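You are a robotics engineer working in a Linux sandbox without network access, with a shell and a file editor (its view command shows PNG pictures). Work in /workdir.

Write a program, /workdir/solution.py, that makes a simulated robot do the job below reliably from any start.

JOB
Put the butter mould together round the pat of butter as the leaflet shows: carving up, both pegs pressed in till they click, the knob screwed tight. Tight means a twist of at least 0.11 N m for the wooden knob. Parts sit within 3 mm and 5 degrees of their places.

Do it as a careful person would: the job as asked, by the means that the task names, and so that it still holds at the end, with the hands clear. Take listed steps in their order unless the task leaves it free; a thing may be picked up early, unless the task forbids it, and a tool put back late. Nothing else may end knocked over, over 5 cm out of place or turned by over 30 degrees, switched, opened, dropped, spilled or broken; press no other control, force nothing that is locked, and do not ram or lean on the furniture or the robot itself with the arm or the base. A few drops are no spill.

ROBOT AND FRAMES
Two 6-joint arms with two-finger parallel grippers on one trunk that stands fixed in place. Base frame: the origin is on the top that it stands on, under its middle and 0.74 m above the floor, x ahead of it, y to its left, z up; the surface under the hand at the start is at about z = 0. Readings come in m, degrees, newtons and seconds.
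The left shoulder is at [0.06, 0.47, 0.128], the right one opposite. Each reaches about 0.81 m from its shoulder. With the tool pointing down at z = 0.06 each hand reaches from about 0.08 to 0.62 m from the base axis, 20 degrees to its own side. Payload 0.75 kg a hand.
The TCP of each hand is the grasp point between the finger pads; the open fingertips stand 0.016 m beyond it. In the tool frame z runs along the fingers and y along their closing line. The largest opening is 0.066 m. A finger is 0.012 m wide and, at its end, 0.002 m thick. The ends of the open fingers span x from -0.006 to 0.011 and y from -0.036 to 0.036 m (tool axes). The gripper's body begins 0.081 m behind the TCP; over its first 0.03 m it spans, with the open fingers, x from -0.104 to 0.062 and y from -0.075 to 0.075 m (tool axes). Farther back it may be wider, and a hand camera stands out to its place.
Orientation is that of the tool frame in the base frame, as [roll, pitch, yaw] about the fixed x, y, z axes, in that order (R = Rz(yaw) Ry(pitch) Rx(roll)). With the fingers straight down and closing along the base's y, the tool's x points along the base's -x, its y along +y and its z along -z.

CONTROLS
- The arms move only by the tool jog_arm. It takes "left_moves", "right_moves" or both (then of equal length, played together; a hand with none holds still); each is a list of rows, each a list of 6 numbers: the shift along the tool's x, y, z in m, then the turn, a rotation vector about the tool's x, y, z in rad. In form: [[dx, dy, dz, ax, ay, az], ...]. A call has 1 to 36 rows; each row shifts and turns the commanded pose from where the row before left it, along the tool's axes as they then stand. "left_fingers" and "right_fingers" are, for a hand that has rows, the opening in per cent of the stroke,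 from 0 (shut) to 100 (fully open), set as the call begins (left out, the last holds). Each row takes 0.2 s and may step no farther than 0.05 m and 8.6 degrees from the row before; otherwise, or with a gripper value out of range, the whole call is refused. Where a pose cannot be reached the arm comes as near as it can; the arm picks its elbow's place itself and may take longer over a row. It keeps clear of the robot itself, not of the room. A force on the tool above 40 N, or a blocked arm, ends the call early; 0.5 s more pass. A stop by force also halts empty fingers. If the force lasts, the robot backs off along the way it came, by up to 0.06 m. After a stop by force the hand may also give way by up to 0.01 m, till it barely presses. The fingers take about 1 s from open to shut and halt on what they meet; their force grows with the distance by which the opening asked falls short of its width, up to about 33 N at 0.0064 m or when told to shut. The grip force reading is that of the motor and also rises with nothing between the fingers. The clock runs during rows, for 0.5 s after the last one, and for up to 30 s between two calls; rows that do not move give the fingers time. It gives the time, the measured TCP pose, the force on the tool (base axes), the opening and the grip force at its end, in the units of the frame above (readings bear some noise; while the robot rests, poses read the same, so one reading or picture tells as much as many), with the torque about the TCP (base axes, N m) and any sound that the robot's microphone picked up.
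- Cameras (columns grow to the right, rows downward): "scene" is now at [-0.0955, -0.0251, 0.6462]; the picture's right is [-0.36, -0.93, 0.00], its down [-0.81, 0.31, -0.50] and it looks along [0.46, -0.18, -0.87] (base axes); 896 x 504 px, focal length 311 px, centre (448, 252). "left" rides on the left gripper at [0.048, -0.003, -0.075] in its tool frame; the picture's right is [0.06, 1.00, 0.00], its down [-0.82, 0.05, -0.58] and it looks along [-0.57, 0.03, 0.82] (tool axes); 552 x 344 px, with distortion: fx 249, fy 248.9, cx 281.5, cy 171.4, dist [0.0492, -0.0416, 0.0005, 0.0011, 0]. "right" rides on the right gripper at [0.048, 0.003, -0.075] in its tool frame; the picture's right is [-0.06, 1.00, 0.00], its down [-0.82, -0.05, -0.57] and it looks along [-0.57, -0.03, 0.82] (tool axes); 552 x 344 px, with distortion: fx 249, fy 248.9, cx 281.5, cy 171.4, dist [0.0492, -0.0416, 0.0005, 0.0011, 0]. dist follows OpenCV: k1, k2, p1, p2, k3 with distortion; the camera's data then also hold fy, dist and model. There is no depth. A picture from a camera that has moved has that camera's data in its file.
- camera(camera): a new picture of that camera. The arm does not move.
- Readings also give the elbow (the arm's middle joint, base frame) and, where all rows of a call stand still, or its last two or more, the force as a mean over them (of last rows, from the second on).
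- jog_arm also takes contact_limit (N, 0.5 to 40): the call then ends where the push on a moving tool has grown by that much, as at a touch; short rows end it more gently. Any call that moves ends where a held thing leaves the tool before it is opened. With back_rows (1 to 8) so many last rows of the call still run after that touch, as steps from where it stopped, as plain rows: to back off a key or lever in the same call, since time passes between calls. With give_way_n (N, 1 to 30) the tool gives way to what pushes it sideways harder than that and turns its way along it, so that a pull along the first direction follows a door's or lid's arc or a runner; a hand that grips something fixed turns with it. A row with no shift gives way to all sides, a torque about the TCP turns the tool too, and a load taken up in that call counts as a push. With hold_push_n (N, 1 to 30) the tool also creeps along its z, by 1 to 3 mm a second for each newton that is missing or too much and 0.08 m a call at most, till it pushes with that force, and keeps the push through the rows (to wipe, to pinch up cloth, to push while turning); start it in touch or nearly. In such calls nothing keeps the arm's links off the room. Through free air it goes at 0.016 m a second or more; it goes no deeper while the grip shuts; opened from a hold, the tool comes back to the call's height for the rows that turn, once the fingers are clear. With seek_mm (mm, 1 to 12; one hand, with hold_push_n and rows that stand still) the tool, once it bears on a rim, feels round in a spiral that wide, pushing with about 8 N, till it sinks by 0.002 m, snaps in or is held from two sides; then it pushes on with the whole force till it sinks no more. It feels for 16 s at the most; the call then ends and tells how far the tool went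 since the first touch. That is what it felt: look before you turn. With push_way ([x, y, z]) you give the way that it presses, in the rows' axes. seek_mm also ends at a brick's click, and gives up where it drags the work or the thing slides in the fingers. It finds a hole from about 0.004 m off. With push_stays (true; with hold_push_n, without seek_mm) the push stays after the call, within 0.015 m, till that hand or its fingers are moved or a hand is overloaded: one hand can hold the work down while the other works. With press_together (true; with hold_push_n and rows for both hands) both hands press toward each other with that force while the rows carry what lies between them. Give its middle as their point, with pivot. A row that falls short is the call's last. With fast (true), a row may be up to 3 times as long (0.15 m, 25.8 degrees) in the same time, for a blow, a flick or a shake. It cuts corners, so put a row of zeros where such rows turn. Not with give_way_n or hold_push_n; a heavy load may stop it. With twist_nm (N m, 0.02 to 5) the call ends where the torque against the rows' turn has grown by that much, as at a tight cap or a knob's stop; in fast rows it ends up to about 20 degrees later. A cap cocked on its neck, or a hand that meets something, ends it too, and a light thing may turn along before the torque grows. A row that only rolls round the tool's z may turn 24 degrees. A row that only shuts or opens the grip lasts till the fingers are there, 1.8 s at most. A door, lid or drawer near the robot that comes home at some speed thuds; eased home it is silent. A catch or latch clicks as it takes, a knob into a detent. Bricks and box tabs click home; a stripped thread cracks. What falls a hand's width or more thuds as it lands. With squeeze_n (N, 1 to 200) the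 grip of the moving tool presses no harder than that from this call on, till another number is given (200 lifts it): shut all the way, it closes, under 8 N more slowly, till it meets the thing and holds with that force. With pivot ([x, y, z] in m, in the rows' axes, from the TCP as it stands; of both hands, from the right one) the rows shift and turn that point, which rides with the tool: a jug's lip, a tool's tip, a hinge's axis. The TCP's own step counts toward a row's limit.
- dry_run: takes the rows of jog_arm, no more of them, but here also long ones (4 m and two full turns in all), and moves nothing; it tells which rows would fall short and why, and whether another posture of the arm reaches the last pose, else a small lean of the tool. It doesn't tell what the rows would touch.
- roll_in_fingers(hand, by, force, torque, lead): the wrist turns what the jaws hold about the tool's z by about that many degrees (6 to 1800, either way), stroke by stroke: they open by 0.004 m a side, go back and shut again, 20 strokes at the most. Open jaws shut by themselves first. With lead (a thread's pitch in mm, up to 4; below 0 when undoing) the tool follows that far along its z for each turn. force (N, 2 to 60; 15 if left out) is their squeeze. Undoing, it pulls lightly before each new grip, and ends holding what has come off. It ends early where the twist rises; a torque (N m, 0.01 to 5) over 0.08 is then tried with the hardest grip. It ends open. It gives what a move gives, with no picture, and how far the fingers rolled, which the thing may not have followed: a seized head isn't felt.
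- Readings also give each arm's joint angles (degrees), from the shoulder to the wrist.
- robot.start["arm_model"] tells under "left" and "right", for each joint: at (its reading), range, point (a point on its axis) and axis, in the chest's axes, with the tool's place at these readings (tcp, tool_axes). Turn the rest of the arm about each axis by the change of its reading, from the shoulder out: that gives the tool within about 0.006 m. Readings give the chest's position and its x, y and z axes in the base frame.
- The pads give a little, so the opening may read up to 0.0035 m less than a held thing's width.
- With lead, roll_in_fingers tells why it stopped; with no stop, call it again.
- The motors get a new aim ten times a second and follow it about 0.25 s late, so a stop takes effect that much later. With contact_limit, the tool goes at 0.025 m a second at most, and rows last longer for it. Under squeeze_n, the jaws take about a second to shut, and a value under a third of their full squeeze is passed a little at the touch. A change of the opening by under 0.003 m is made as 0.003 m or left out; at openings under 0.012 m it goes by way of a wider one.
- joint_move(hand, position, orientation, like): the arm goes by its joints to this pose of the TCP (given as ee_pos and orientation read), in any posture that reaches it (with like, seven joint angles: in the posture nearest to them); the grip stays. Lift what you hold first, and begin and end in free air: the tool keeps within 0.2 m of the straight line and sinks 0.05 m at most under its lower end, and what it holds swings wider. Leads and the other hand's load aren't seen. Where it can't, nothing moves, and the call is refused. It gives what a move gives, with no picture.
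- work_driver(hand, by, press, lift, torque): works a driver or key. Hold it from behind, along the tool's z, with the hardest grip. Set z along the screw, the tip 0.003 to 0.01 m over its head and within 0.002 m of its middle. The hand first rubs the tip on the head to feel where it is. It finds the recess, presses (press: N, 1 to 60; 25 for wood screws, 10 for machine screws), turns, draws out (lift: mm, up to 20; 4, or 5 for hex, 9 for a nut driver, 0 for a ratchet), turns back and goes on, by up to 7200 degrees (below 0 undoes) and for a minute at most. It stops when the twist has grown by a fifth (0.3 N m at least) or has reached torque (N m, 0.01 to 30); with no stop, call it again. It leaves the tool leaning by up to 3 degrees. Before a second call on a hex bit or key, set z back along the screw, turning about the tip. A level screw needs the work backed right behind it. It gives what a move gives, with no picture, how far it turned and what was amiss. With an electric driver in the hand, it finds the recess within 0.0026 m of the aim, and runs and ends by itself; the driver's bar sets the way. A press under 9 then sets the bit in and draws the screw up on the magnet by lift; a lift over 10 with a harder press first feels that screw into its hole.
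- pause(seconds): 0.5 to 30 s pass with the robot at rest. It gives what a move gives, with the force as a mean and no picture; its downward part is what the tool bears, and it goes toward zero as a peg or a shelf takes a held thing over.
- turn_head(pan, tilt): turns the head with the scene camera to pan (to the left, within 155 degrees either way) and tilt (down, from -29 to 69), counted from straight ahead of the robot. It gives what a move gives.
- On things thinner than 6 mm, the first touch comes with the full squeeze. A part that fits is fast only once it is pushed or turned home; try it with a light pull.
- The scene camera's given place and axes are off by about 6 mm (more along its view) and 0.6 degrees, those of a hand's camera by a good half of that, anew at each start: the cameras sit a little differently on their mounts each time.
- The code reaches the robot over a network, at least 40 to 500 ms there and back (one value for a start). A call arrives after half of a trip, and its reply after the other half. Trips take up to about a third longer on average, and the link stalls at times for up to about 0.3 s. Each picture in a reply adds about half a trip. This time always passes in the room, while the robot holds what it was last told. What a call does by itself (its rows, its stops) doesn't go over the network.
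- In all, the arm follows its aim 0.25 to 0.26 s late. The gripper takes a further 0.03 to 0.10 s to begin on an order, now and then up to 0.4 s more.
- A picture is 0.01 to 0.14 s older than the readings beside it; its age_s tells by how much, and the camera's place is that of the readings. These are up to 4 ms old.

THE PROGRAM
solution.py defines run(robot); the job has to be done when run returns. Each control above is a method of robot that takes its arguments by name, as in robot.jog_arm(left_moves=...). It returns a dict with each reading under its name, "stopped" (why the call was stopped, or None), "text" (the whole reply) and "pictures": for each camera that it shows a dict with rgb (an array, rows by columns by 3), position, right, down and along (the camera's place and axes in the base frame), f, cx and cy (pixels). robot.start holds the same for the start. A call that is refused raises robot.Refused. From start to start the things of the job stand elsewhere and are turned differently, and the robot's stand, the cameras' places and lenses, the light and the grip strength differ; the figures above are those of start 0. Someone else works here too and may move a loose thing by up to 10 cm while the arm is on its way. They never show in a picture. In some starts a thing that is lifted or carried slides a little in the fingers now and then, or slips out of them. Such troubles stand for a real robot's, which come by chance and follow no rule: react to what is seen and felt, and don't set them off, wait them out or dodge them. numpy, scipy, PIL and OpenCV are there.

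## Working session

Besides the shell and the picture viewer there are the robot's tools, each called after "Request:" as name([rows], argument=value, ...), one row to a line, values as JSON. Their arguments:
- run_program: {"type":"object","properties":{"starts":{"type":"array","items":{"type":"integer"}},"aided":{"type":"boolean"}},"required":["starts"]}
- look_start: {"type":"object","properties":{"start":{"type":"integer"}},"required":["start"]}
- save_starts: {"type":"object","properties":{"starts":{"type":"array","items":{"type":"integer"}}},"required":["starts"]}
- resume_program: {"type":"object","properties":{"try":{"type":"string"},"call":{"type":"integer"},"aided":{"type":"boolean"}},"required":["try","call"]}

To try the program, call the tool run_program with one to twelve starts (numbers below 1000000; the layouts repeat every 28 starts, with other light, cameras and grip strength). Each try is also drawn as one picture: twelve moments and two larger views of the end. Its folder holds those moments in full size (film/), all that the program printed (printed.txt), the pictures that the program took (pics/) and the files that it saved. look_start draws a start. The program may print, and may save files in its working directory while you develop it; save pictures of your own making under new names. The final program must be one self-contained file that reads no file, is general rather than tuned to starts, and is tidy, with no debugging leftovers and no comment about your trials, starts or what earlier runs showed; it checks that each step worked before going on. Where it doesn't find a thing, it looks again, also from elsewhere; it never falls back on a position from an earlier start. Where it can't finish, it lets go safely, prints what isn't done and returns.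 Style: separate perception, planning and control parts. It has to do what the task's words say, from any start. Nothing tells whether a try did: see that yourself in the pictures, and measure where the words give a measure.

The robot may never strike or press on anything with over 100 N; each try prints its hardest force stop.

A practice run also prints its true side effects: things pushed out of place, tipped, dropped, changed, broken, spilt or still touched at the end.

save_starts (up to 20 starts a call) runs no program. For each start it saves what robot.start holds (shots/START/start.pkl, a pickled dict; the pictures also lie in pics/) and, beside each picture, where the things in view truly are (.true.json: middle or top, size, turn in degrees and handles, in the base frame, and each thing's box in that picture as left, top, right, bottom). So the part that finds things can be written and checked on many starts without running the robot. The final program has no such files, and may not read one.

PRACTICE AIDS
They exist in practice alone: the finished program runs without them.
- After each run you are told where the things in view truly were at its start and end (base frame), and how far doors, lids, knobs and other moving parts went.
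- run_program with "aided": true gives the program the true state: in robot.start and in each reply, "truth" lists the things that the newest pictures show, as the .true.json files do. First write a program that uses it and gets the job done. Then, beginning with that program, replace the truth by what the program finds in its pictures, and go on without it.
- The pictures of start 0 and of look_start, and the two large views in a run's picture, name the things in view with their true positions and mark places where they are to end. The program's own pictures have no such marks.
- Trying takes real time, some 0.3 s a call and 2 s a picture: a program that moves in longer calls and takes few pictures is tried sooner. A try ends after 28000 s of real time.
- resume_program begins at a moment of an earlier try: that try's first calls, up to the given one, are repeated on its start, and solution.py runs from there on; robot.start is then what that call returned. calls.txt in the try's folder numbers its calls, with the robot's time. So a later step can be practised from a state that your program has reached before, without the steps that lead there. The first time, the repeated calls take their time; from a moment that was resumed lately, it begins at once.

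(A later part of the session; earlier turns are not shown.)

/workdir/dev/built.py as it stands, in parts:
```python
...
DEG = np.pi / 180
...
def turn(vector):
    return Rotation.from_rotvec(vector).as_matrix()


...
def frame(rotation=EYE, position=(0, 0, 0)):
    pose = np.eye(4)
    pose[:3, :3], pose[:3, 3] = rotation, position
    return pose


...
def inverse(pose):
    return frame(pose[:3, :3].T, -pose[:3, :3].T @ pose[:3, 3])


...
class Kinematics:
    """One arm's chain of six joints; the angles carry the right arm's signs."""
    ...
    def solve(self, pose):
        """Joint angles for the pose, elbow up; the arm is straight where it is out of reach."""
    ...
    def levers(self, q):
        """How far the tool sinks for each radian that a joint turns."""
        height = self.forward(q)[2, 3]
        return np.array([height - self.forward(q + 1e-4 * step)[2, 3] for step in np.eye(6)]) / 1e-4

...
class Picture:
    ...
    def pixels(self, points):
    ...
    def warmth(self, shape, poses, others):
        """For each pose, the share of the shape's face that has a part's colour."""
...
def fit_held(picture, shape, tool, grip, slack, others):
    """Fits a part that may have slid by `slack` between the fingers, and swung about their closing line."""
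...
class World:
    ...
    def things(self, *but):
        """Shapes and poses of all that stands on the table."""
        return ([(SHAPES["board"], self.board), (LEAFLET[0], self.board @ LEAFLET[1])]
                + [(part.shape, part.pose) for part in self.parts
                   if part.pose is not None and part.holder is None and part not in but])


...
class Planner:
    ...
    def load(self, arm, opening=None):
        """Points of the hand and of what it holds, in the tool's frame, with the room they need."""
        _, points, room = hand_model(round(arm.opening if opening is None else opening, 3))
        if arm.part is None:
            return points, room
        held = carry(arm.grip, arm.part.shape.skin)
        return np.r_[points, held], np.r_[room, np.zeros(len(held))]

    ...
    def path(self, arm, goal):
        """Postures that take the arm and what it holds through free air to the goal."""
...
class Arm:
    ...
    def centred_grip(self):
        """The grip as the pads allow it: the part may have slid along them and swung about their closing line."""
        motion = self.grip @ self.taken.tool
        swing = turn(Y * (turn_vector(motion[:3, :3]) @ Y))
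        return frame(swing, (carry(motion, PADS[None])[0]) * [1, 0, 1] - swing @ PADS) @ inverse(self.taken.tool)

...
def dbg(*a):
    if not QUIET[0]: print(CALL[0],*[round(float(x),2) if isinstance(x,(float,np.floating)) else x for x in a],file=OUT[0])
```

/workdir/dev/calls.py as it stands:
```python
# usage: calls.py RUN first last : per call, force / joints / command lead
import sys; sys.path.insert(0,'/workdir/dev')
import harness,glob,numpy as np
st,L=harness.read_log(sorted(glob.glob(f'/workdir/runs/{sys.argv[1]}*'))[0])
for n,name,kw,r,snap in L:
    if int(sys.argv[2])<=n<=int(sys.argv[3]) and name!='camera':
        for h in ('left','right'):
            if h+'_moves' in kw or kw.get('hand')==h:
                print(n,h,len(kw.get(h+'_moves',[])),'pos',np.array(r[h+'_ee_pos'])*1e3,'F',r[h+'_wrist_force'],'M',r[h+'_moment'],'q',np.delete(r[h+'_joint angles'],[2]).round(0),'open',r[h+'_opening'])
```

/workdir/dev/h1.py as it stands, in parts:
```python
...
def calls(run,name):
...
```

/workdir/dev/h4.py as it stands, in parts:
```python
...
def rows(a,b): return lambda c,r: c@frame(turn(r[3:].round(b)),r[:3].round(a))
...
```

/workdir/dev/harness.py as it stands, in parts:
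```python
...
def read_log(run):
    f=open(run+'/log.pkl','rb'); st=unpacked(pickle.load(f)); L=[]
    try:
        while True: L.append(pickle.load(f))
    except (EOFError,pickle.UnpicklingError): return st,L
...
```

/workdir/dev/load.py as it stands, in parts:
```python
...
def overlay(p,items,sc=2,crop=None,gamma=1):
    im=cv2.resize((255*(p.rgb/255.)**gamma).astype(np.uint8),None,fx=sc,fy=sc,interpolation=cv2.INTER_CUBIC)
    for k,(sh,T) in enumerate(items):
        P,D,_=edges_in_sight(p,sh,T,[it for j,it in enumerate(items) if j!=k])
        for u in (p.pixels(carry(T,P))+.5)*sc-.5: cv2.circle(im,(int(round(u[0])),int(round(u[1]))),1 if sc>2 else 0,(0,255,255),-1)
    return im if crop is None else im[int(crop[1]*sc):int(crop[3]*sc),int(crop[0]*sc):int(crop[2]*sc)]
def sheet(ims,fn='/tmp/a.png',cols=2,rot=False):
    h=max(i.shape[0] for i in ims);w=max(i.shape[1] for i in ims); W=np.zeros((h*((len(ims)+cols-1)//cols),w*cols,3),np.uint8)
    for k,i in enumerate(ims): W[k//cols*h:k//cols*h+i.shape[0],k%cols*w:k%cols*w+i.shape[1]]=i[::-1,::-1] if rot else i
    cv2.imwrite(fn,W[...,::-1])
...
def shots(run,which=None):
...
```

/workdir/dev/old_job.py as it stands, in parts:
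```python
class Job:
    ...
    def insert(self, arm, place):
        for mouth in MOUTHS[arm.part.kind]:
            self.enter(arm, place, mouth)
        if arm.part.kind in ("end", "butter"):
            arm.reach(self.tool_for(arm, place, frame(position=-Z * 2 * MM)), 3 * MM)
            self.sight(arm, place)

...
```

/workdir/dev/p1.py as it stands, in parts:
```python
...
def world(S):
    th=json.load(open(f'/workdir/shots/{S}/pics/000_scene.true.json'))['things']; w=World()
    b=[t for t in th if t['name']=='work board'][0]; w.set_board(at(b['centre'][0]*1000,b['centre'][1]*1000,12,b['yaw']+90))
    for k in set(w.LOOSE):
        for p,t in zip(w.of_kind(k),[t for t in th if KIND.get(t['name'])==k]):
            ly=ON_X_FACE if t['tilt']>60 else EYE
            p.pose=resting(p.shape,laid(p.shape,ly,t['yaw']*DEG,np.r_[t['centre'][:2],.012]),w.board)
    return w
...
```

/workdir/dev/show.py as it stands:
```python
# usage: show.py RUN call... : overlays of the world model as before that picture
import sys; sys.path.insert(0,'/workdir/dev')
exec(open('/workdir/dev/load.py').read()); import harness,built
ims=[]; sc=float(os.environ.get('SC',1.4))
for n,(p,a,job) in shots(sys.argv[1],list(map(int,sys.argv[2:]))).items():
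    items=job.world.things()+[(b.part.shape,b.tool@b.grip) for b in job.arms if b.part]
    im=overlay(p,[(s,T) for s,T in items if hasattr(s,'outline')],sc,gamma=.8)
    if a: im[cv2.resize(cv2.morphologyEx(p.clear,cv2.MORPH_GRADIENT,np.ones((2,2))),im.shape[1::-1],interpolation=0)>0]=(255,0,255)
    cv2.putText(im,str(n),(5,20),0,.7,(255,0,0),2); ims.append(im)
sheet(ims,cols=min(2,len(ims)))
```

```bash
cd /workdir; cat > dev/h5.py <<'EOF'
# friction / sag per run and arm, from the logged calls
import sys; sys.path.insert(0,'/workdir/dev')
import harness,glob,pickle,numpy as np
from built import *
def data(run):
    st,L=harness.read_log(run); out={}
    for h in ('left','right'):
        K=Kinematics([0.06,0.47 if h=='left' else -0.47,0.128]); cmd=None; rows=[]; prev=None
        pose=lambda r:frame(Rotation.from_euler('xyz',r[h+'_orientation'],degrees=True).as_matrix(),r[h+'_ee_pos'])
        for n,name,kw,r,snap in L:
            if name=='joint_move' and kw['hand']==h:
                cmd=frame(Rotation.from_euler('xyz',kw['orientation'],degrees=True).as_matrix(),kw['position']); prev=K.solve(pose(r))
            elif name=='jog_arm' and h+'_moves' in kw and cmd is not None:
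                qs=[K.solve(cmd)]
                for row in kw[h+'_moves']:
                    cmd=cmd@frame(turn(row[3:]),row[:3]); qs.append(K.solve(cmd))
                q=K.solve(pose(r))
                if r['stopped']: cmd=None
                else: rows.append((n,np.array(qs),prev,q,K.levers(q),r[h+'_opening']))
                prev=q
        out[h]=rows
    return out
if __name__=='__main__':
    D={r:data(r) for r in sorted(glob.glob(f'/workdir/runs/{sys.argv[1]}*'))}
    pickle.dump(D,open('/tmp/h5.pkl','wb'))
EOF
python dev/h5.py 049; python - <<'EOF'
import pickle,numpy as np
from scipy.optimize import least_squares
np.set_printoptions(precision=2,suppress=True,linewidth=200)
D=pickle.load(open('/tmp/h5.pkl','rb')); DEG=np.pi/180
for run in D:
  for h in D[run]:
    s=''
    for j in (0,1,2,4):
        A=[];b=[]
        for n,qs,q0,q,lev,op in D[run][h]:
            if len(qs)<5: continue
            w=np.sign(qs[-2,j]-qs[-1,j])
            if abs(qs[-2,j]-qs[-1,j])<0.1*DEG or (q[j]-q0[j])*w<0.3*DEG: continue
            A.append([1,lev[j],w,w*abs(lev[j])]); b.append((q[j]-qs[-2,j])/DEG)
        A=np.array(A);b=np.array(b)
        cols={0:[0,2],1:[0,1,3],2:[0,2],4:[0,1,2]}[j]
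        x=least_squares(lambda x:A[:,cols]@x-b,np.zeros(len(cols)),loss='cauchy',f_scale=.1).x
        res=A[:,cols]@x-b
        s+=f' j{j+1} {x} {1.48*np.median(abs(res)):.2f}'
    print(run[-7:],h[0],s)
EOF
```

```text
start15 l  j1 [ 0.01 -0.17] 0.10 j2 [-0.15  2.63 -1.81] 0.14 j3 [ 0.47 -0.51] 0.24 j5 [ 0.03  1.67 -0.21] 0.16
start15 r  j1 [-0.01 -0.12] 0.12 j2 [-0.21  2.63 -1.56] 0.15 j3 [ 0.44 -0.38] 0.21 j5 [ 0.01  2.07 -0.21] 0.21
start18 l  j1 [-0.02 -0.15] 0.10 j2 [-0.22  2.67 -1.74] 0.17 j3 [ 0.44 -0.48] 0.18 j5 [-0.01  0.78 -0.22] 0.19
start18 r  j1 [ 0.03 -0.17] 0.10 j2 [-0.17  2.55 -1.55] 0.17 j3 [ 0.43 -0.43] 0.19 j5 [ 0.05  1.03 -0.21] 0.15
_start2 l  j1 [ 0.01 -0.14] 0.11 j2 [-0.16  2.59 -1.52] 0.21 j3 [ 0.41 -0.47] 0.26 j5 [ 0.06  1.   -0.2 ] 0.17
_start2 r  j1 [ 0.02 -0.12] 0.13 j2 [ 0.07  1.78 -1.45] 0.22 j3 [ 0.41 -0.35] 0.25 j5 [ 0.02  1.   -0.15] 0.20
start28 l  j1 [-0.04 -0.21] 0.10 j2 [-0.27  2.85 -1.81] 0.13 j3 [ 0.46 -0.34] 0.20 j5 [ 0.01  2.82 -0.16] 0.17
start28 r  j1 [ 0.   -0.18] 0.09 j2 [-0.15  2.49 -1.57] 0.15 j3 [ 0.41 -0.4 ] 0.20 j5 [ 0.07  0.35 -0.19] 0.20
start32 l  j1 [ 0.03 -0.18] 0.09 j2 [-0.27  2.85 -1.77] 0.17 j3 [ 0.47 -0.45] 0.15 j5 [ 0.05  1.26 -0.16] 0.16
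start32 r  j1 [ 0.01 -0.18] 0.10 j2 [-0.14  2.49 -1.67] 0.16 j3 [ 0.48 -0.46] 0.17 j5 [-0.02  0.54 -0.25] 0.15
start39 l  j1 [-0.02 -0.18] 0.10 j2 [-0.25  2.68 -1.71] 0.15 j3 [ 0.42 -0.38] 0.19 j5 [ 0.03  0.94 -0.14] 0.18
start39 r  j1 [-0.03 -0.18] 0.14 j2 [-0.2   2.7  -1.63] 0.13 j3 [ 0.42 -0.45] 0.17 j5 [ 0.03  0.8  -0.21] 0.11
_start6 l  j1 [-0.04 -0.15] 0.11 j2 [-0.28  2.77 -1.61] 0.13 j3 [ 0.45 -0.51] 0.15 j5 [ 0.02  1.85 -0.18] 0.17
_start6 r  j1 [ 0.03 -0.19] 0.11 j2 [-0.2   2.72 -1.74] 0.15 j3 [ 0.37 -0.38] 0.20 j5 [ 0.06  0.85 -0.17] 0.16
_start7 l  j1 [-0.02 -0.14] 0.07 j2 [-0.19  2.55 -1.63] 0.13 j3 [ 0.43 -0.41] 0.20 j5 [ 0.03 -1.03 -0.21] 0.14
_start7 r  j1 [ 0.01 -0.15] 0.11 j2 [-0.17  2.5  -1.65] 0.15 j3 [ 0.45 -0.46] 0.16 j5 [ 0.01  1.33 -0.19] 0.15
_start8 l  j1 [-0.03 -0.15] 0.09 j2 [-0.34  3.07 -1.84] 0.21 j3 [ 0.4  -0.35] 0.20 j5 [ 0.07  1.48 -0.2 ] 0.21
_start8 r  j1 [ 0.04 -0.16] 0.12 j2 [-0.2   2.46 -1.65] 0.21 j3 [ 0.49 -0.55] 0.18 j5 [ 0.03  0.84 -0.19] 0.17
_start9 l  j1 [ 0.   -0.19] 0.13 j2 [-0.25  2.81 -1.68] 0.19 j3 [ 0.46 -0.43] 0.22 j5 [ 0.02  1.09 -0.2 ] 0.19
_start9 r  j1 [-0.01 -0.17] 0.14 j2 [-0.01  2.15 -1.66] 0.16 j3 [ 0.46 -0.36] 0.23 j5 [ 0.03  0.52 -0.18] 0.19
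```

```bash
cd /workdir; python - <<'EOF'
import pickle,numpy as np
np.set_printoptions(precision=2,suppress=True,linewidth=200)
D=pickle.load(open('/tmp/h5.pkl','rb')); DEG=np.pi/180
for n,qs,q0,q,lev,op in D['/workdir/runs/049_start8']['left']:
    if 615<=n<=631 or n in(608,):
        print(n,'lev',lev[[1,2,4]],'from',q0[[1,2,4]]/DEG,'moved',(q-q0)[[1,2,4]]/DEG)
        for j in (1,2,4): print('    j',j+1,(qs[-9:,j]-q0[j])/DEG)
EOF
```

```text
608 lev [0.58 0.32 0.02] from [38.55 64.41 75.91] moved [ 11.22 -35.97  19.71]
    j 2 [ 1.6   2.73  3.87  5.19  8.2   9.91 10.81 10.81  9.92]
    j 3 [-28.95 -31.32 -33.71 -35.81 -35.4  -35.46 -35.43 -35.43 -35.49]
    j 5 [19.13 19.19 19.27 19.32 19.16 19.2  19.2  19.2  19.24]
615 lev [0.58 0.32 0.02] from [49.9  28.27 95.74] moved [ 0.19  2.21 -1.84]
    j 2 [-1.44 -1.93 -1.8  -1.6  -1.28 -1.28 -1.24]
    j 3 [0.65 0.4  1.   1.65 2.17 2.17 1.8 ]
    j 5 [-0.6  -0.58 -1.08 -1.63 -2.09 -2.09 -1.91]
618 lev [0.58 0.32 0.02] from [50.1  30.48 93.91] moved [-0.39  1.52 -0.91]
    j 2 [-1.43 -2.39 -2.39 -1.48]
    j 3 [-0.41  0.43  0.4   0.12]
    j 5 [-0.07 -0.57 -0.55 -0.4 ]
619 lev [0.58 0.32 0.02] from [49.7  32.01 93.  ] moved [ 0.06 -2.01  1.15]
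    j 2 [-1.09 -0.11 -0.11 -1.  ]
    j 3 [-1.41 -2.08 -2.08 -1.81]
    j 5 [0.51 0.85 0.85 0.71]
620 lev [0.58 0.31 0.02] from [49.76 29.99 94.14] moved [ 0.6   1.01 -0.66]
    j 2 [-1.06 -0.39 -0.2  -0.2  -1.03]
    j 3 [0.2  0.53 1.06 1.06 0.66]
    j 5 [-0.43 -0.59 -0.92 -0.92 -0.71]
621 lev [0.58 0.32 0.02] from [50.36 31.01 93.48] moved [-1.26  2.85 -1.97]
    j 2 [-1.62 -3.12 -3.12 -2.16]
    j 3 [-0.35  1.7   1.7   1.3 ]
    j 5 [-0.05 -1.53 -1.53 -1.33]
622 lev [0.58 0.32 0.02] from [49.1  33.86 91.52] moved [ 0.46 -1.03  0.58]
    j 2 [-0.9   0.15  0.15 -0.76]
    j 3 [-1.55 -2.27 -2.27 -1.96]
    j 5 [0.63 1.04 1.04 0.89]
623 lev [0.58 0.32 0.02] from [49.56 32.84 92.1 ] moved [-0.23  0.73 -0.5 ]
    j 2 [-1.22 -2.08 -2.08 -1.24]
    j 3 [-0.94 -1.33 -1.33 -0.98]
    j 5 [0.3  0.52 0.52 0.34]
624 lev [0.58 0.31 0.02] from [49.33 33.57 91.6 ] moved [-0.12  0.55  0.57]
    j 2 [-1.   -2.5  -3.16 -3.72 -4.28 -1.76 -1.03 -1.03 -1.96]
    j 3 [-1.71 -0.48  0.78  1.84  2.9   1.14 -0.04 -0.04  0.33]
    j 5 [ 0.84  0.53 -0.27 -0.76 -1.25 -0.11  0.74  0.74  0.54]
627 lev [0.58 0.29 0.  ] from [49.2  34.12 92.17] moved [ 10.19 -20.23  13.25]
    j 2 [-1.84  1.69  3.33  5.26  8.17 10.98 10.98 10.23]
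    j 3 [ -0.22  -5.4   -8.41 -12.01 -17.55 -22.89 -22.89 -22.89]
    j 5 [-0.03  3.72  5.74  8.07 11.3  14.42 14.42 14.41]
630 lev [0.58 0.3  0.01] from [ 59.39  13.88 105.42] moved [-2.58  2.58 -1.08]
    j 2 [ 0.04  0.11 -1.79 -1.79 -0.86]
    j 3 [-2.66 -2.66 -2.66 -2.66 -2.66]
    j 5 [1.16 1.16 1.55 1.55 1.37]
631 lev [0.59 0.31 0.02] from [ 56.81  16.46 104.34] moved [-2.15  3.94 -4.54]
    j 2 [ 1.72 -2.71 -3.15 -3.6  -3.6  -2.6 ]
    j 3 [-5.24  1.1   2.16  3.24  3.24  2.77]
    j 5 [ 2.45 -1.6  -3.   -4.39 -4.39 -4.16]
```

```bash
cd /workdir; cat > dev/s1.py <<'EOF'
# per seating: arm, elbow angle, calls, number of entry stages, settle quality
import sys; sys.path.insert(0,'/workdir/dev')
import harness,glob,re,numpy as np
for run in sorted(glob.glob(f'/workdir/runs/{sys.argv[1]}*')):
    st,L=harness.read_log(run); R={n:r for n,_,_,r,_ in L}; s=run[-7:]+' '
    kind=None
    for l in open(run+'/dbg.txt'):
        w=l.split()
        if len(w)<2 or not w[0].isdigit(): continue
        n=int(w[0])
        if w[1]=='ROUTE': kind=w[2]; arm=[x for x in w if x in('left','right')][-1]; sunk=0; last=None; relay=w[-1]=='True' or len(w)>8
        if w[1]=='sunk': sunk+=1
        if w[1]=='stands': last=n
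        if w[1] in('SEATED','MISHAP','plate') and last:
            s+=f"{kind[:2]}{arm[0].upper()}{R[last][arm+'_joint angles'][3]:.0f}/{sunk}{'!' if w[1]=='MISHAP' else ''} "; last=None
    print(s)
EOF
python dev/s1.py 049
```

```text
Traceback (most recent call last):
  File "/workdir/dev/s1.py", line 15, in <module>
    s+=f"{kind[:2]}{arm[0].upper()}{R[last][arm+'_joint angles'][3]:.0f}/{sunk}{'!' if w[1]=='MISHAP' else ''} "; last=None
                                    ~~~~~~~^^^^^^^^^^^^^^^^^^^^^
KeyError: 'left_joint angles'
```

```bash
cd /workdir; sed -i "s/R={n:r for n,_,_,r,_ in L}/R={}; cur=None\n    for n,_,_,r,_ in L: cur=r if 'left_joint angles' in r else cur; R[n]=cur\n    pass/" dev/s1.py; python dev/s1.py 049
```

```text
start15 blL58/2 buL50/0 siR76/2 siR77/2 enR81/2 enR45/2 yoR85/6 yoL67/6 peR92/0 peR66/0 plL35/2 knR65/0 
start18 blL65/2 buL60/0 siR69/2 siR72/2 enR75/2 enR25/2 yoR86/4 yoL77/4 peR86/0 peL96/0 plL58/2 knL54/0 
_start2 blL80/2 buL110/0 buL77/0 siR55/2 siR67/5 enR69/3 enR22/4 yoL91/4 yoR78/4 peL95/0 peL61/0 plL73/2 knL70/0 
start28 blL49/3 buL61/0 siR77/2 siR68/4 enR83/2 enR48/2 yoR86/8 yoR55/4 peR93/0 peR67/0 plL30/4 knR66/0 
start32 blL52/5 buL48/0 siR81/2 siR75/4 enR85/2 enR53/2 yoR88/8 yoR61/6 peR95/0 peR71/0 plL22/4! plR73/2 knR69/0 
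start39 blL56/2 buL49/0 siR88/2 siR83/2 enR94/2 enR63/2 yoR102/4 yoL58/4 peR94/0 peR67/0 plL34/4 knR82/0 
_start6 blL66/2 buL63/0 siR74/2 siR64/2 enR80/2 enR41/2 yoR77/14 yoR60/12 peR91/0 peL101/0 plL59/2 knL57/0! 
_start7 blL74/2 buL71/0 siR61/2 siR64/6 enR55/2 enR14/3 yoR64/7 yoL84/6 peL91/0 peL64/0 plL68/2 knL64/0 
_start8 blL53/4 buL45/0 siR80/2 siR68/2 enR84/2 enR50/2 yoR86/4 yoR65/10 peR93/0 peR69/0 plL26/3! plR77/0! 
_start9 blL51/3 buL38/0 siR90/2 siR76/2 enR65/2 enR80/2 yoR97/8 yoR96/12! yoR71/4 peR88/0 peR84/0 plL32/9 knR74/0 
```

```bash
cd /workdir; cat > dev/s2.py <<'EOF'
# sunk lines of a kind with the standing before each
import sys,glob
for run in sorted(glob.glob(f'/workdir/runs/{sys.argv[1]}*')):
    kind=None
    for l in open(run+'/dbg.txt'):
        w=l.split()
        if len(w)<2 or not w[0].isdigit(): continue
        if w[1]=='ROUTE':
            kind=w[2]
            if kind==sys.argv[2]: print('==',run[-7:],l.strip())
        if w[1]=='stands': st=l.split('stands')[1].strip()
        if w[1]=='fits': f=' '.join(x.split('/')[0] for x in w[2:])
        if w[1]=='sunk' and kind==sys.argv[2]: print(w[0],' '.join(w[2:]),st,f)
EOF
python dev/s2.py 049 yoke | grep -A60 -E "_start6|_start9" | head -90
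```

```text
== _start6 319 ROUTE yoke 1.85 right -1.00 False
347 6.21 of 5.0 [ 0.58  2.22 23.51  2.34  0.34 -0.42] 0.89 0.81 0.70 0.79
350 7.11 of 15.0 [ 1.49  6.11 15.68 -6.65 -0.39 -0.56] 0.78 0.74 0.56 0.76
362 7.11 of 5.4 [-0.61  2.11 22.89  2.71 -0.06  0.19] 0.83 0.80 0.69 0.75
365 7.3 of 15.0 [ 0.63  5.38 16.06 -5.94 -0.44  0.07] 0.85 0.82 0.53 0.74
376 6.29 of 5.4 [ 0.1   1.97 23.74  2.76  0.41  0.03] 0.76 0.75 0.68 0.79
379 7.44 of 15.0 [ 0.91  4.18 17.05 -4.53 -0.75 -0.11] 0.83 0.75 0.56 0.70
391 7.33 of 6.0 [ 0.38  0.94 22.45  2.41 -0.24 -0.38] 0.76 0.76 0.67 0.77
394 7.42 of 15.0 [ 1.07  6.01 14.21 -8.06 -0.59 -0.29] 0.72 0.80 0.61 0.74
407 7.32 of 4.5 [-0.1   1.26 22.59  2.59  0.18  0.18] 0.86 0.87 0.67 0.80
410 7.35 of 15.0 [ 0.61  4.85 15.58 -6.48 -0.85  0.14] 0.74 0.85 0.57 0.69
421 7.28 of 6.0 [ 0.26  1.12 22.47  2.37  0.02  0.  ] 0.78 0.86 0.66 0.79
424 14.98 of 15.0 [ 0.52 -0.71 12.9   0.16 -0.19 -0.01] 0.84 0.85 0.65 0.76
433 5.25 of 5.0 [ 1.52 -0.78  3.74  0.21  8.15 -0.31] 0.80 0.80 0.70 0.63
436 7.29 of 8.0 [-0.14 -0.81  0.68  0.1  -0.23 -0.15] 0.76 0.80 0.70 0.69
== _start6 447 ROUTE yoke 3.28 right -0.98 False
476 6.6 of 5.0 [ 0.13 -1.52 23.33 -2.62  0.03  0.12] 0.71 0.89 0.75 0.76
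479 7.26 of 15.0 [-0.61 -5.62 16.88  4.97 -1.15 -0.12] 0.76 0.90 0.56 0.75
489 4.37 of 5.4 [-0.14 -1.56 25.5  -2.53 -0.36  0.41] 0.75 0.88 0.75 0.77
492 7.2 of 15.0 [-0.77 -2.91 16.5   5.52 -0.37 -0.21] 0.73 0.87 0.74 0.78
504 4.31 of 5.4 [-0.68 -1.29 24.55 -1.16  0.42 -0.02] 0.85 0.86 0.75 0.73
507 8.61 of 15.0 [-1.03 -5.47 10.92 10.57 -0.43 -0.39] 0.68 0.52 0.63 0.82
517 5.69 of 6.0 [-0.63 -0.58 24.06 -2.37  0.01 -0.03] 0.88 0.86 0.72 0.76
520 6.47 of 15.0 [-0.64 -4.03 17.94  4.64 -0.33 -0.01] 0.76 0.91 0.57 0.82
530 5.79 of 4.5 [-0.92 -0.69 24.26 -2.79 -0.1  -0.08] 0.81 0.90 0.73 0.75
533 14.89 of 15.0 [ 0.38  0.63 13.04 -0.09  0.4   0.14] 0.67 0.91 0.72 0.78
543 4.23 of 5.0 [-2.04  0.66  4.77  0.31 -8.2  -0.05] 0.84 0.87 0.64 0.75
546 7.44 of 8.0 [ 0.36  0.62  0.54 -0.    0.17  0.15] 0.85 0.88 0.71 0.75
== _start7 359 ROUTE yoke 1.86 right -1.00 False
388 7.83 of 5.0 [ 0.06  1.03 22.    2.49  0.27 -0.24] 0.91 0.78 0.82 0.77
391 8.46 of 15.0 [ 0.18  2.12 16.04 -4.54 -0.37 -0.48] 0.84 0.85 0.55 0.76
401 7.0 of 5.4 [ 0.31 -0.02 23.15  2.93  0.17  0.01] 0.90 0.80 0.79 0.74
404 17.4 of 15.0 [ 0.34 -0.16 10.49  0.15  0.07  0.05] 0.86 0.83 0.81 0.80
413 1.55 of 5.0 [-2.5   0.91  7.38  0.17 -7.55 -0.  ] 0.83 0.75 0.69 0.77
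424 4.5 of 5.4 [-2.11  1.73  4.48 -0.52 -8.01 -0.1 ] 0.82 0.72 0.72 0.79
427 7.43 of 8.0 [-0.42  0.49  0.49  0.45 -0.58  0.18] 0.82 0.80 0.78 0.73
== _start7 438 ROUTE yoke 10.2 right -1.00 True
== _start7 462 ROUTE yoke 1.81 left -1.00 False
491 7.7 of 5.0 [ 0.71  2.22 21.97  2.27  0.02 -0.22] 0.78 0.91 0.71 0.79
494 7.49 of 15.0 [-0.3   3.5  15.87 -5.95  0.6   0.09] 0.72 0.93 0.53 0.84
505 7.77 of 5.4 [ 0.52  1.67 21.95  2.32  0.05 -0.15] 0.82 0.91 0.75 0.79
508 11.21 of 15.0 [-0.03  1.12 14.4  -3.12  0.24 -0.04] 0.75 0.87 0.71 0.83
517 3.11 of 5.0 [ 2.45  0.99  5.91  0.13  8.4  -0.1 ] 0.73 0.86 0.75 0.85
520 7.29 of 8.0 [ 0.65  0.8   0.68 -0.22  0.18 -0.09] 0.78 0.90 0.74 0.76
== _start8 343 ROUTE yoke 2.12 right -0.98 False
370 4.79 of 5.0 [ 0.16 -1.45 24.98 -2.39  0.02  0.22] 0.85 0.86 0.71 0.74
373 14.93 of 15.0 [-0.35 -0.29 12.99  0.11 -0.59  0.15] 0.91 0.80 0.67 0.77
381 5.25 of 5.0 [-2.46  0.48  3.7   0.38 -7.76 -0.01] 0.75 0.80 0.74 0.73
384 7.56 of 8.0 [-0.02  1.04  0.36  0.11  0.53  0.21] 0.75 0.85 0.75 0.78
== _start8 395 ROUTE yoke 2.69 right -0.98 False
424 4.27 of 5.0 [ 0.54  0.82 25.49  2.39  0.22  0.51] 0.79 0.89 0.77 0.79
427 7.23 of 15.0 [ 0.62  4.42 17.56 -4.16  0.6   0.22] 0.78 0.93 0.57 0.80
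436 7.93 of 5.4 [ 0.99  0.04 21.95  2.54  0.01 -0.28] 0.75 0.92 0.72 0.84
439 6.12 of 15.0 [ 1.32  4.6  16.7  -6.61  1.19 -0.07] 0.70 0.87 0.59 0.81
450 6.41 of 5.4 [ 0.89  2.31 23.59  2.72  0.28  0.11] 0.79 0.88 0.72 0.80
453 7.32 of 15.0 [-0.04  3.9  19.05 -2.14  0.44  0.68] 0.74 0.89 0.68 0.78
463 7.37 of 6.0 [ 0.9   1.46 22.42  2.43  0.18  0.1 ] 0.78 0.91 0.72 0.79
466 16.05 of 15.0 [ 0.73 -0.83 11.87  0.11 -0.57  0.06] 0.73 0.88 0.72 0.79
474 3.37 of 5.0 [ 2.25 -0.83  5.69 -0.48  8.75 -0.02] 0.83 0.86 0.62 0.80
477 7.11 of 8.0 [-0.59 -0.89  0.87  0.38 -0.17 -0.13] 0.77 0.90 0.67 0.78
== _start9 314 ROUTE yoke 1.74 right -1.00 False
342 5.08 of 5.0 [-0.12 -1.23 24.65 -2.34  0.18 -0.06] 0.80 0.63 0.77 0.75
345 8.52 of 15.0 [ 0.64 -1.27 14.93  5.84 -0.33  0.19] 0.77 0.49 0.51 0.75
354 5.89 of 5.4 [-0.45 -2.28 23.86 -2.38 -0.05 -0.47] 0.76 0.57 0.75 0.74
357 8.19 of 15.0 [ 0.94 -0.2  14.94  6.22  0.07  0.25] 0.77 0.39 0.62 0.76
368 6.24 of 5.4 [-0.06  1.42 23.69 -2.62  0.37  0.42] 0.71 0.44 0.73 0.74
371 14.01 of 15.0 [-0.16  0.28 13.82  0.23 -0.08 -0.16] 0.73 0.44 0.74 0.76
379 6.51 of 5.0 [2.62 0.45 2.47 0.09 8.07 0.36] 0.69 0.43 0.76 0.78
382 8.55 of 8.0 [ 1.16  0.3  -0.6  -0.37  0.35  0.29] 0.65 0.44 0.79 0.85
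== _start9 393 ROUTE yoke 1.82 right -1.00 False
421 4.84 of 5.0 [ 1.01  0.83 24.84  2.27  0.05 -0.43] 0.86 0.66 0.77 0.72
424 7.28 of 15.0 [-0.23  2.05 16.55 -5.37 -0.24  0.54] 0.86 0.53 0.74 0.60
433 4.34 of 5.4 [ 0.18  0.74 25.5   2.49 -0.1  -0.42] 0.77 0.59 0.81 0.78
436 9.48 of 15.0 [ 0.52  0.99 12.52 -7.62  0.18 -0.12] 0.76 0.47 0.60 0.56
445 4.53 of 5.4 [-0.15  2.14 25.15  2.27 -0.11  0.07] 0.75 0.51 0.78 0.77
448 9.42 of 15.0 [ 0.57 -0.21 15.35 -4.18 -0.05 -0.57] 0.77 0.42 0.64 0.60
457 6.1 of 6.0 [ 1.09  0.12 23.61  2.33  0.26 -0.41] 0.87 0.45 0.80 0.75
460 8.71 of 15.0 [-0.06  1.79 15.12 -5.36 -0.25 -0.04] 0.82 0.35 0.78 0.60
469 4.95 of 4.5 [ 0.35  1.75 24.89  2.5   0.31 -0.23] 0.78 0.35 0.78 0.74
472 9.66 of 15.0 [ 0.53  2.12 14.67 -4.74 -0.24 -0.09] 0.69 0.29 0.67 0.62
482 7.06 of 6.0 [ 0.07  1.87 22.64  2.3   0.19 -0.02] 0.79 0.31 0.77 0.72
485 9.49 of 15.0 [ 0.28  0.96 15.53 -3.87 -0.31 -0.37] 0.76 0.29 0.66 0.60
== _start9 489 ROUTE yoke 11.03 right -0.85 True
== _start9 502 ROUTE yoke 1.73 right -1.00 False
528 6.15 of 5.0 [ 0.75 -0.73 23.12  1.72  0.34 -1.04] 0.76 0.66 0.75 0.76
531 13.86 of 15.0 [ 0.15  0.43 12.89 -1.65  0.22 -0.38] 0.82 0.62 0.78 0.62
540 4.39 of 5.0 [-1.78 -0.5   4.6  -0.38 -8.13 -0.46] 0.85 0.58 0.77 0.64
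543 7.16 of 8.0 [ 0.14 -0.66  0.78  0.42 -0.41 -0.02] 0.79 0.62 0.76 0.67
```

```bash
cd /workdir; awk '$1>=690' runs/049_start7/dbg.txt | grep -v -E "confirm" | cut -c1-170 | head -24;  awk '$1>=735' runs/049_start6/dbg.txt | grep -v -E "confirm" | cut -c1-170 | head -24; python dev/calls.py 049_start7 696 707; SC=1.6 python dev/show.py 049_start7 694 695 702 703
```

```text
691 anchored [0.  0.1 0.  0.  0.  0. ] [-0.55 -1.35 -0.49  0.03  0.02 -0.1 ]
691 watch 26 1.75
693 anchored [ 0.  -0.1  0.1  0.   0.   0. ] [-0.89  0.04 -0.1   0.01  0.3   0.19]
695 fits 0.81/205 0.43/66 0.77/683 0.87/78
695 fuse [0.94 0.98 0.93] [-0.99 -0.29 -0.4  -0.71  0.16  0.31]
695 base [ 0.12 -0.3  -0.2   0.34 -0.33  0.03]
695 grip [ 3.1  -1.06  0.45 -0.05  0.25  0.15]
695 stands [-2.98 -1.46 19.14 -0.35  0.07 -0.22]
697 settle [ 0.33  0.86  0.88 -0.03  0.03  0.16]
698 settle [ 0.63  0.25  1.07 -0.16 -0.03 -0.14]
703 fits 0.71/278 0.93/99 0.74/690 0.97/99
703 fuse [0.95 0.28 0.97 0.48] [-1.26  0.92 -0.7  -0.24 -0.19  0.47]
703 base [ 0.41 -1.28  0.36 -0.53  0.33 -0.18]
703 plate rose 3.6 [  -1.77   -0.93   12.07   -0.48    0.88 -139.89]
Traceback (most recent call last):
  File "/workdir/dev/harness.py", line 57, in run
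    try: exp.main(job)
         ~~~~~~~~^^^^^
  File "/workdir/dev/exp.py", line 11, in main
    job.persist(job.seat,job.STEPS[job.done]); job.done+=1; save(job,f's{job.done}')
    ~~~~~~~~~~~^^^^^^^^^^^^^^^^^^^^^^^^^^^^^^
  File "/workdir/dev/built.py", line 2195, in persist
    return action(*arguments)
  File "/workdir/dev/built.py", line 2187, in seat
736 anchored [ 0.1  0.1 -0.2  0.   0.   0. ] [-1.09 -1.05  4.45 -0.71 -0.17 -0.2 ]
736 watch 23 1.43
738 anchored [0.1 0.1 0.  0.  0.  0. ] [-0.43  0.01  1.2   0.08  0.22  0.1 ]
740 fits 0.89/166 0.69/56 0.71/684 0.00/0
740 fuse [0.99 1.   1.  ] [-1.18 -1.16  1.66  0.49  0.29  0.66]
740 base [-0.43 -0.78 -0.19  0.11  0.18 -0.02]
740 grip [ 0.19 -0.03 -0.06 -0.33 -0.57 -0.01]
740 stands [-0.43 -0.84 23.46  0.29 -1.35 -0.17]
742 settle [-0.12 -0.1   1.46 -0.16 -0.11 -0.07]
747 fits 0.53/318 0.52/91 0.52/654 0.46/79
747 MISHAP the plate is not to be seen where it should be
Traceback (most recent call last):
  File "/workdir/dev/harness.py", line 57, in run
    try: exp.main(job)
         ~~~~~~~~^^^^^
  File "/workdir/dev/exp.py", line 11, in main
    job.persist(job.seat,job.STEPS[job.done]); job.done+=1; save(job,f's{job.done}')
    ~~~~~~~~~~~^^^^^^^^^^^^^^^^^^^^^^^^^^^^^^
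  File "/workdir/dev/built.py", line 2195, in persist
    return action(*arguments)
  File "/workdir/dev/built.py", line 2187, in seat
    self.fitter.tighten()
    ~~~~~~~~~~~~~~~~~~~^^
  File "/workdir/dev/built.py", line 2044, in tighten
696 left 20 pos [310.8  41.8 139.4] F [0.9, -1.4, -0.5] M [0.12, 0.13, -0.03] q [ 60.  29.  66.  -1.  86. 132.] open 0.0302
697 left 3 pos [310.9  40.4 136. ] F [5.5, -9.8, 1.2] M [0.17, 0.15, -0.03] q [ 60.  29.  66.  -1.  84. 132.] open 0.0302
698 left 3 pos [310.6  41.  135.8] F [3.6, -6.2, 1.1] M [0.19, 0.15, 0.02] q [ 60.  29.  66.  -1.  84. 132.] open 0.0302
699 left 8 pos [310.8  41.3 132.8] F [-3.0, 3.8, -2.2] M [-0.21, -0.17, 0.0] q [ 60.  29.  67.  -1.  84. 132.] open 0.0302
700 left 36 pos [308.6  36.7 132.5] F [5.7, -10.0, 6.4] M [-0.09, 0.07, 0.02] q [  60.   29.   66.   -0.   84. -147.] open 0.0302
701 left 7 pos [308.   39.  139.8] F [4.5, -5.5, 0.8] M [0.15, 0.2, -0.04] q [  60.   29.   65.   -1.   86. -148.] open 0.0302
704 left 10 pos [308.8  37.8 132.8] F [-2.0, 4.0, -0.8] M [-0.15, -0.13, 0.0] q [  60.   29.   67.    0.   84. -148.] open 0.0302
705 left 3 pos [308.7  37.4 133.6] F [1.7, -4.6, 2.0] M [0.12, 0.15, 0.03] q [  60.   29.   67.    0.   84. -148.] open 0.0302
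706 left 1 pos [308.6  36.9 133.5] F [3.3, -8.2, 2.4] M [0.23, 0.01, -0.01] q [  60.   29.   67.    0.   83. -148.] open 0.0382
707 left 10 pos [309.   36.8 167.9] F [1.4, -3.1, 0.2] M [-0.08, 0.08, -0.01] q [  60.   29.   60.    0.   90. -148.] open 0.0382
```

View /tmp/a.png

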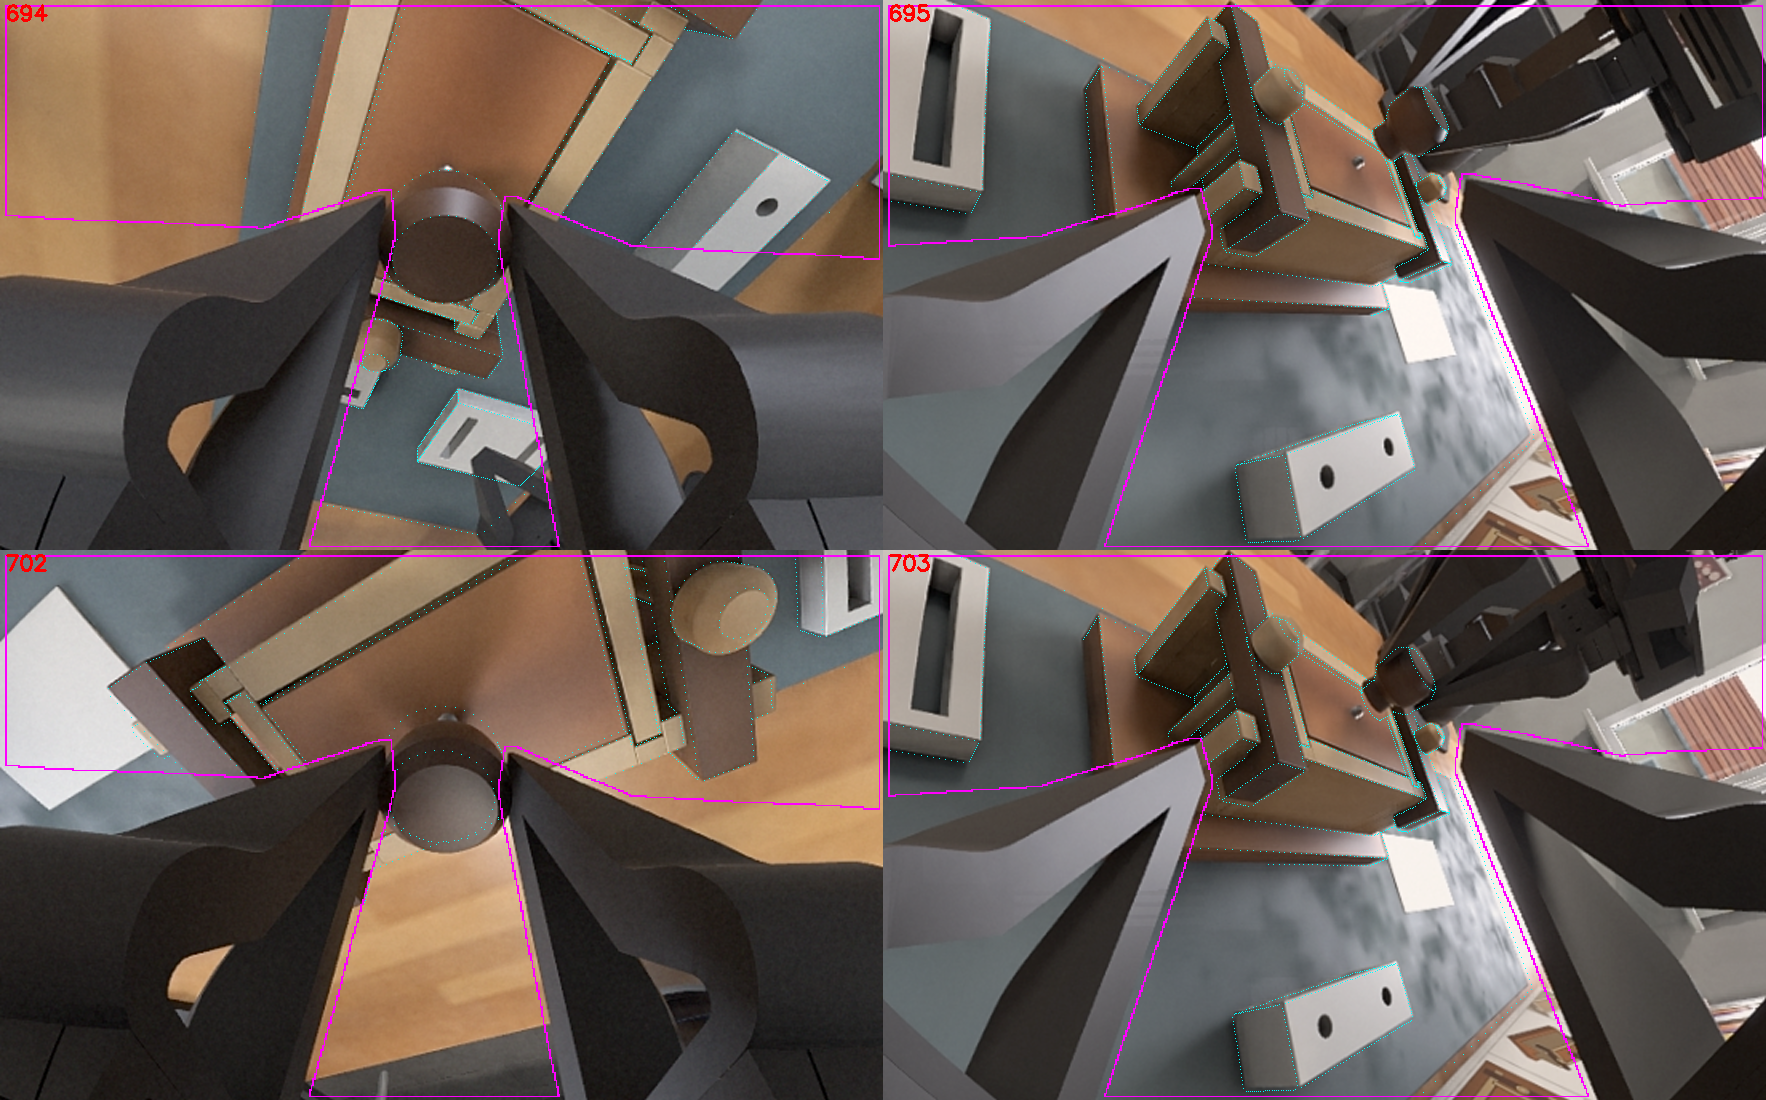

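```bash
cd /workdir; cat dev/load.py; cat > /tmp/k.py <<'EOF'
exec(open('/workdir/dev/load.py').read()); import harness,built,glob,re
built.QUIET[0]=True
ims=[]
for run in sorted(glob.glob('/workdir/runs/04[89]*')):
    kind=None; calls=[]
    for l in open(run+'/dbg.txt'):
        w=l.split()
        if len(w)<2 or not w[0].isdigit(): continue
        if w[1]=='ROUTE': kind=w[2]
        if kind=='knob' and w[1]=='held': calls.append(int(w[0]))
        if kind=='knob' and w[1]=='stands': calls.append(int(w[0])-1)
    if not calls: continue
    for n,(p,a,job) in shots(run.split('/')[-1],calls[-2:]).items():
        oth=job.world.things(); f=fit_held(p,a.part.shape,a.tool,a.centred_grip(),3*MM,oth); wm=p.warmth(a.part.shape,f.pose[None],oth)[0]
        print(run[-11:],n,round(f.quality,2),f.count,'warm',round(wm,2),(inverse(a.tool)@f.pose)[:3,3]/MM,a.grip[:3,3]/MM)
        im=overlay(p,[(a.part.shape,f.pose)],2.5,gamma=.6); c=(p.pixels(f.pose[:3,3][None])[0]*2.5).astype(int); ims.append(im[c[1]-160:c[1]+110,c[0]-130:c[0]+130])
sheet(ims,cols=8)
EOF
python /tmp/k.py
```

```text
import glob as _g, pickle, sys, time, os
for _f in sorted(_g.glob('/workdir/src/[a-z]_*.py')): exec(compile(open(_f).read(),_f,'exec'))
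def dbg(*a): print("   ",*[round(float(x),2) if isinstance(x,(float,np.floating)) else x for x in a])
np.set_printoptions(precision=2,suppress=True,linewidth=190)
KIND={'butter mould base':'base','carved print block':'block','butter pat':'butter','grooved side board':'side','end board':'end','clamp yoke':'yoke','press plate':'plate','locking peg':'peg','wooden knob':'knob','work board':'board'}
def overlay(p,items,sc=2,crop=None,gamma=1):
    im=cv2.resize((255*(p.rgb/255.)**gamma).astype(np.uint8),None,fx=sc,fy=sc,interpolation=cv2.INTER_CUBIC)
    for k,(sh,T) in enumerate(items):
        P,D,_=edges_in_sight(p,sh,T,[it for j,it in enumerate(items) if j!=k])
        for u in (p.pixels(carry(T,P))+.5)*sc-.5: cv2.circle(im,(int(round(u[0])),int(round(u[1]))),1 if sc>2 else 0,(0,255,255),-1)
    return im if crop is None else im[int(crop[1]*sc):int(crop[3]*sc),int(crop[0]*sc):int(crop[2]*sc)]
def sheet(ims,fn='/tmp/a.png',cols=2,rot=False):
    h=max(i.shape[0] for i in ims);w=max(i.shape[1] for i in ims); W=np.zeros((h*((len(ims)+cols-1)//cols),w*cols,3),np.uint8)
    for k,i in enumerate(ims): W[k//cols*h:k//cols*h+i.shape[0],k%cols*w:k%cols*w+i.shape[1]]=i[::-1,::-1] if rot else i
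    cv2.imwrite(fn,W[...,::-1])
def scatter(x,y,c=None,size=(300,240),title=''):
    im=np.full((size[1],size[0],3),255,np.uint8); x=np.asarray(x,float); y=np.asarray(y,float)
    fx=lambda v:int(30+(v-x.min())/(np.ptp(x)+1e-9)*(size[0]-40)); fy=lambda v:int(size[1]-20-(v-y.min())/(np.ptp(y)+1e-9)*(size[1]-35))
    cv2.line(im,(fx(0),0),(fx(0),size[1]),(200,200,200)); cv2.line(im,(0,fy(0)),(size[0],fy(0)),(200,200,200))
    pal=[(0,0,0),(255,0,0),(0,0,255),(0,160,0),(255,160,0),(200,0,200)]
    for k in range(len(x)): cv2.circle(im,(fx(x[k]),fy(y[k])),2,pal[int(c[k])%6] if c is not None else pal[0],-1)
    for t,p in ((f'{y.max():.2f} {title}',(0,12)),(f'{y.min():.2f}',(0,size[1]-18)),(f'{x.min():.2f}',(25,size[1]-4)),(f'{x.max():.2f}',(size[0]-45,size[1]-4))): cv2.putText(im,t,p,0,0.4,(0,0,0))
    return im
def jac(k,q):
    T=k.forward(q); return np.array([difference(k.forward(q+1e-6*e),T)/1e-6 for e in np.eye(6)]).T
def shots(run,which=None):
    import harness
    st,L=harness.read_log(sorted(_g.glob(f'/workdir/runs/{run}*'))[0]); out={}
    for n,name,kw,r,snap in L:
        if name!='camera' or (which and n not in which): continue
        harness.unpacked(r)
        job=harness.restore(snap); cam=kw['camera']; p=Picture(r['pictures'][cam]); a=None
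        if cam!='scene':
            a=job.arms[cam=='right']; a.read=p.pose@inverse(a.calibration.read_mount); p.pose=a.tool@a.calibration.mount; p.mask_fingers(a.tool,a.opening)
        out[n]=(p,a,job)
    return out
S=spread(1,1)Traceback (most recent call last):
  File "/tmp/k.py", line 1, in <module>
    exec(open('/workdir/dev/load.py').read()); import harness,built,glob,re
                                               ^^^^^^^^^^^^^^^^^^^^^^^^^^^^
ModuleNotFoundError: No module named 'harness'
```

```bash
cd /workdir; sed -i '1a sys.path.insert(0,"/workdir/dev")' dev/load.py; sed -i 's/p.mask_fingers(a.tool,a.opening)$/p.mask_fingers(a.tool,a.opening); a.calibration.board_redness is None or p.mark_warm(a.calibration.board_redness)/' dev/load.py; python /tmp/k.py
```

```text
048_start31 612 0.77 56 warm 1.0 [-0.1   0.14  1.03] [0.27 0.24 0.83]
048_start31 615 0.66 56 warm 0.98 [0.41 0.13 0.17] [-0.1   0.14  1.03]
048_start39 555 0.72 59 warm 1.0 [-0.21 -0.06  1.79] [-0.26  0.77  2.18]
048_start39 558 0.74 60 warm 0.87 [-0.43 -0.05  2.04] [-0.21 -0.06  1.79]
049_start15 665 0.88 54 warm 0.79 [-0.34 -0.02  1.15] [0.04 0.05 0.67]
049_start15 670 0.6 55 warm 1.0 [-0.71 -0.09  1.81] [-0.34 -0.02  1.15]
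049_start18 592 0.68 61 warm 1.0 [1.13 0.04 1.48] [0.75 0.15 2.23]
049_start18 597 0.69 61 warm 0.89 [1.04 0.06 1.69] [1.13 0.04 1.48]
/049_start2 691 0.8 58 warm 1.0 [1.29 0.04 1.29] [1.18 0.89 1.65]
/049_start2 696 0.67 56 warm 0.86 [1.12 0.04 1.65] [1.29 0.04 1.29]
049_start28 658 0.91 60 warm 0.73 [-0.79  0.02  2.41] [-0.65  0.26  1.95]
049_start28 663 0.62 60 warm 1.0 [-1.09 -0.01  2.69] [-0.79  0.02  2.41]
049_start32 781 0.86 59 warm 0.64 [-0.51 -0.05  1.65] [0.06 0.03 0.82]
049_start32 786 0.79 60 warm 0.96 [-0.65 -0.09  1.87] [-0.51 -0.05  1.65]
049_start39 636 0.8 59 warm 1.0 [-0.2  -0.03  0.72] [-0.3   0.07  0.77]
049_start39 641 0.68 60 warm 0.91 [-0.27 -0.02  0.79] [-0.2  -0.03  0.72]
/049_start6 734 0.72 59 warm 1.0 [-0.45  0.1   1.1 ] [ 0.49 -0.18  0.77]
/049_start6 739 0.68 54 warm 0.85 [-0.25  0.07  1.02] [-0.45  0.1   1.1 ]
/049_start7 689 0.8 59 warm 1.0 [0.04 0.03 1.64] [ 0.07 -0.22  1.55]
/049_start7 694 0.72 58 warm 0.83 [-0.14  0.05  1.98] [0.04 0.03 1.64]
/049_start9 809 0.81 60 warm 0.58 [-0.56 -0.05  1.52] [-0.16  0.05  1.19]
/049_start9 814 0.71 59 warm 0.98 [-0.92 -0.06  2.06] [-0.56 -0.05  1.52]
```

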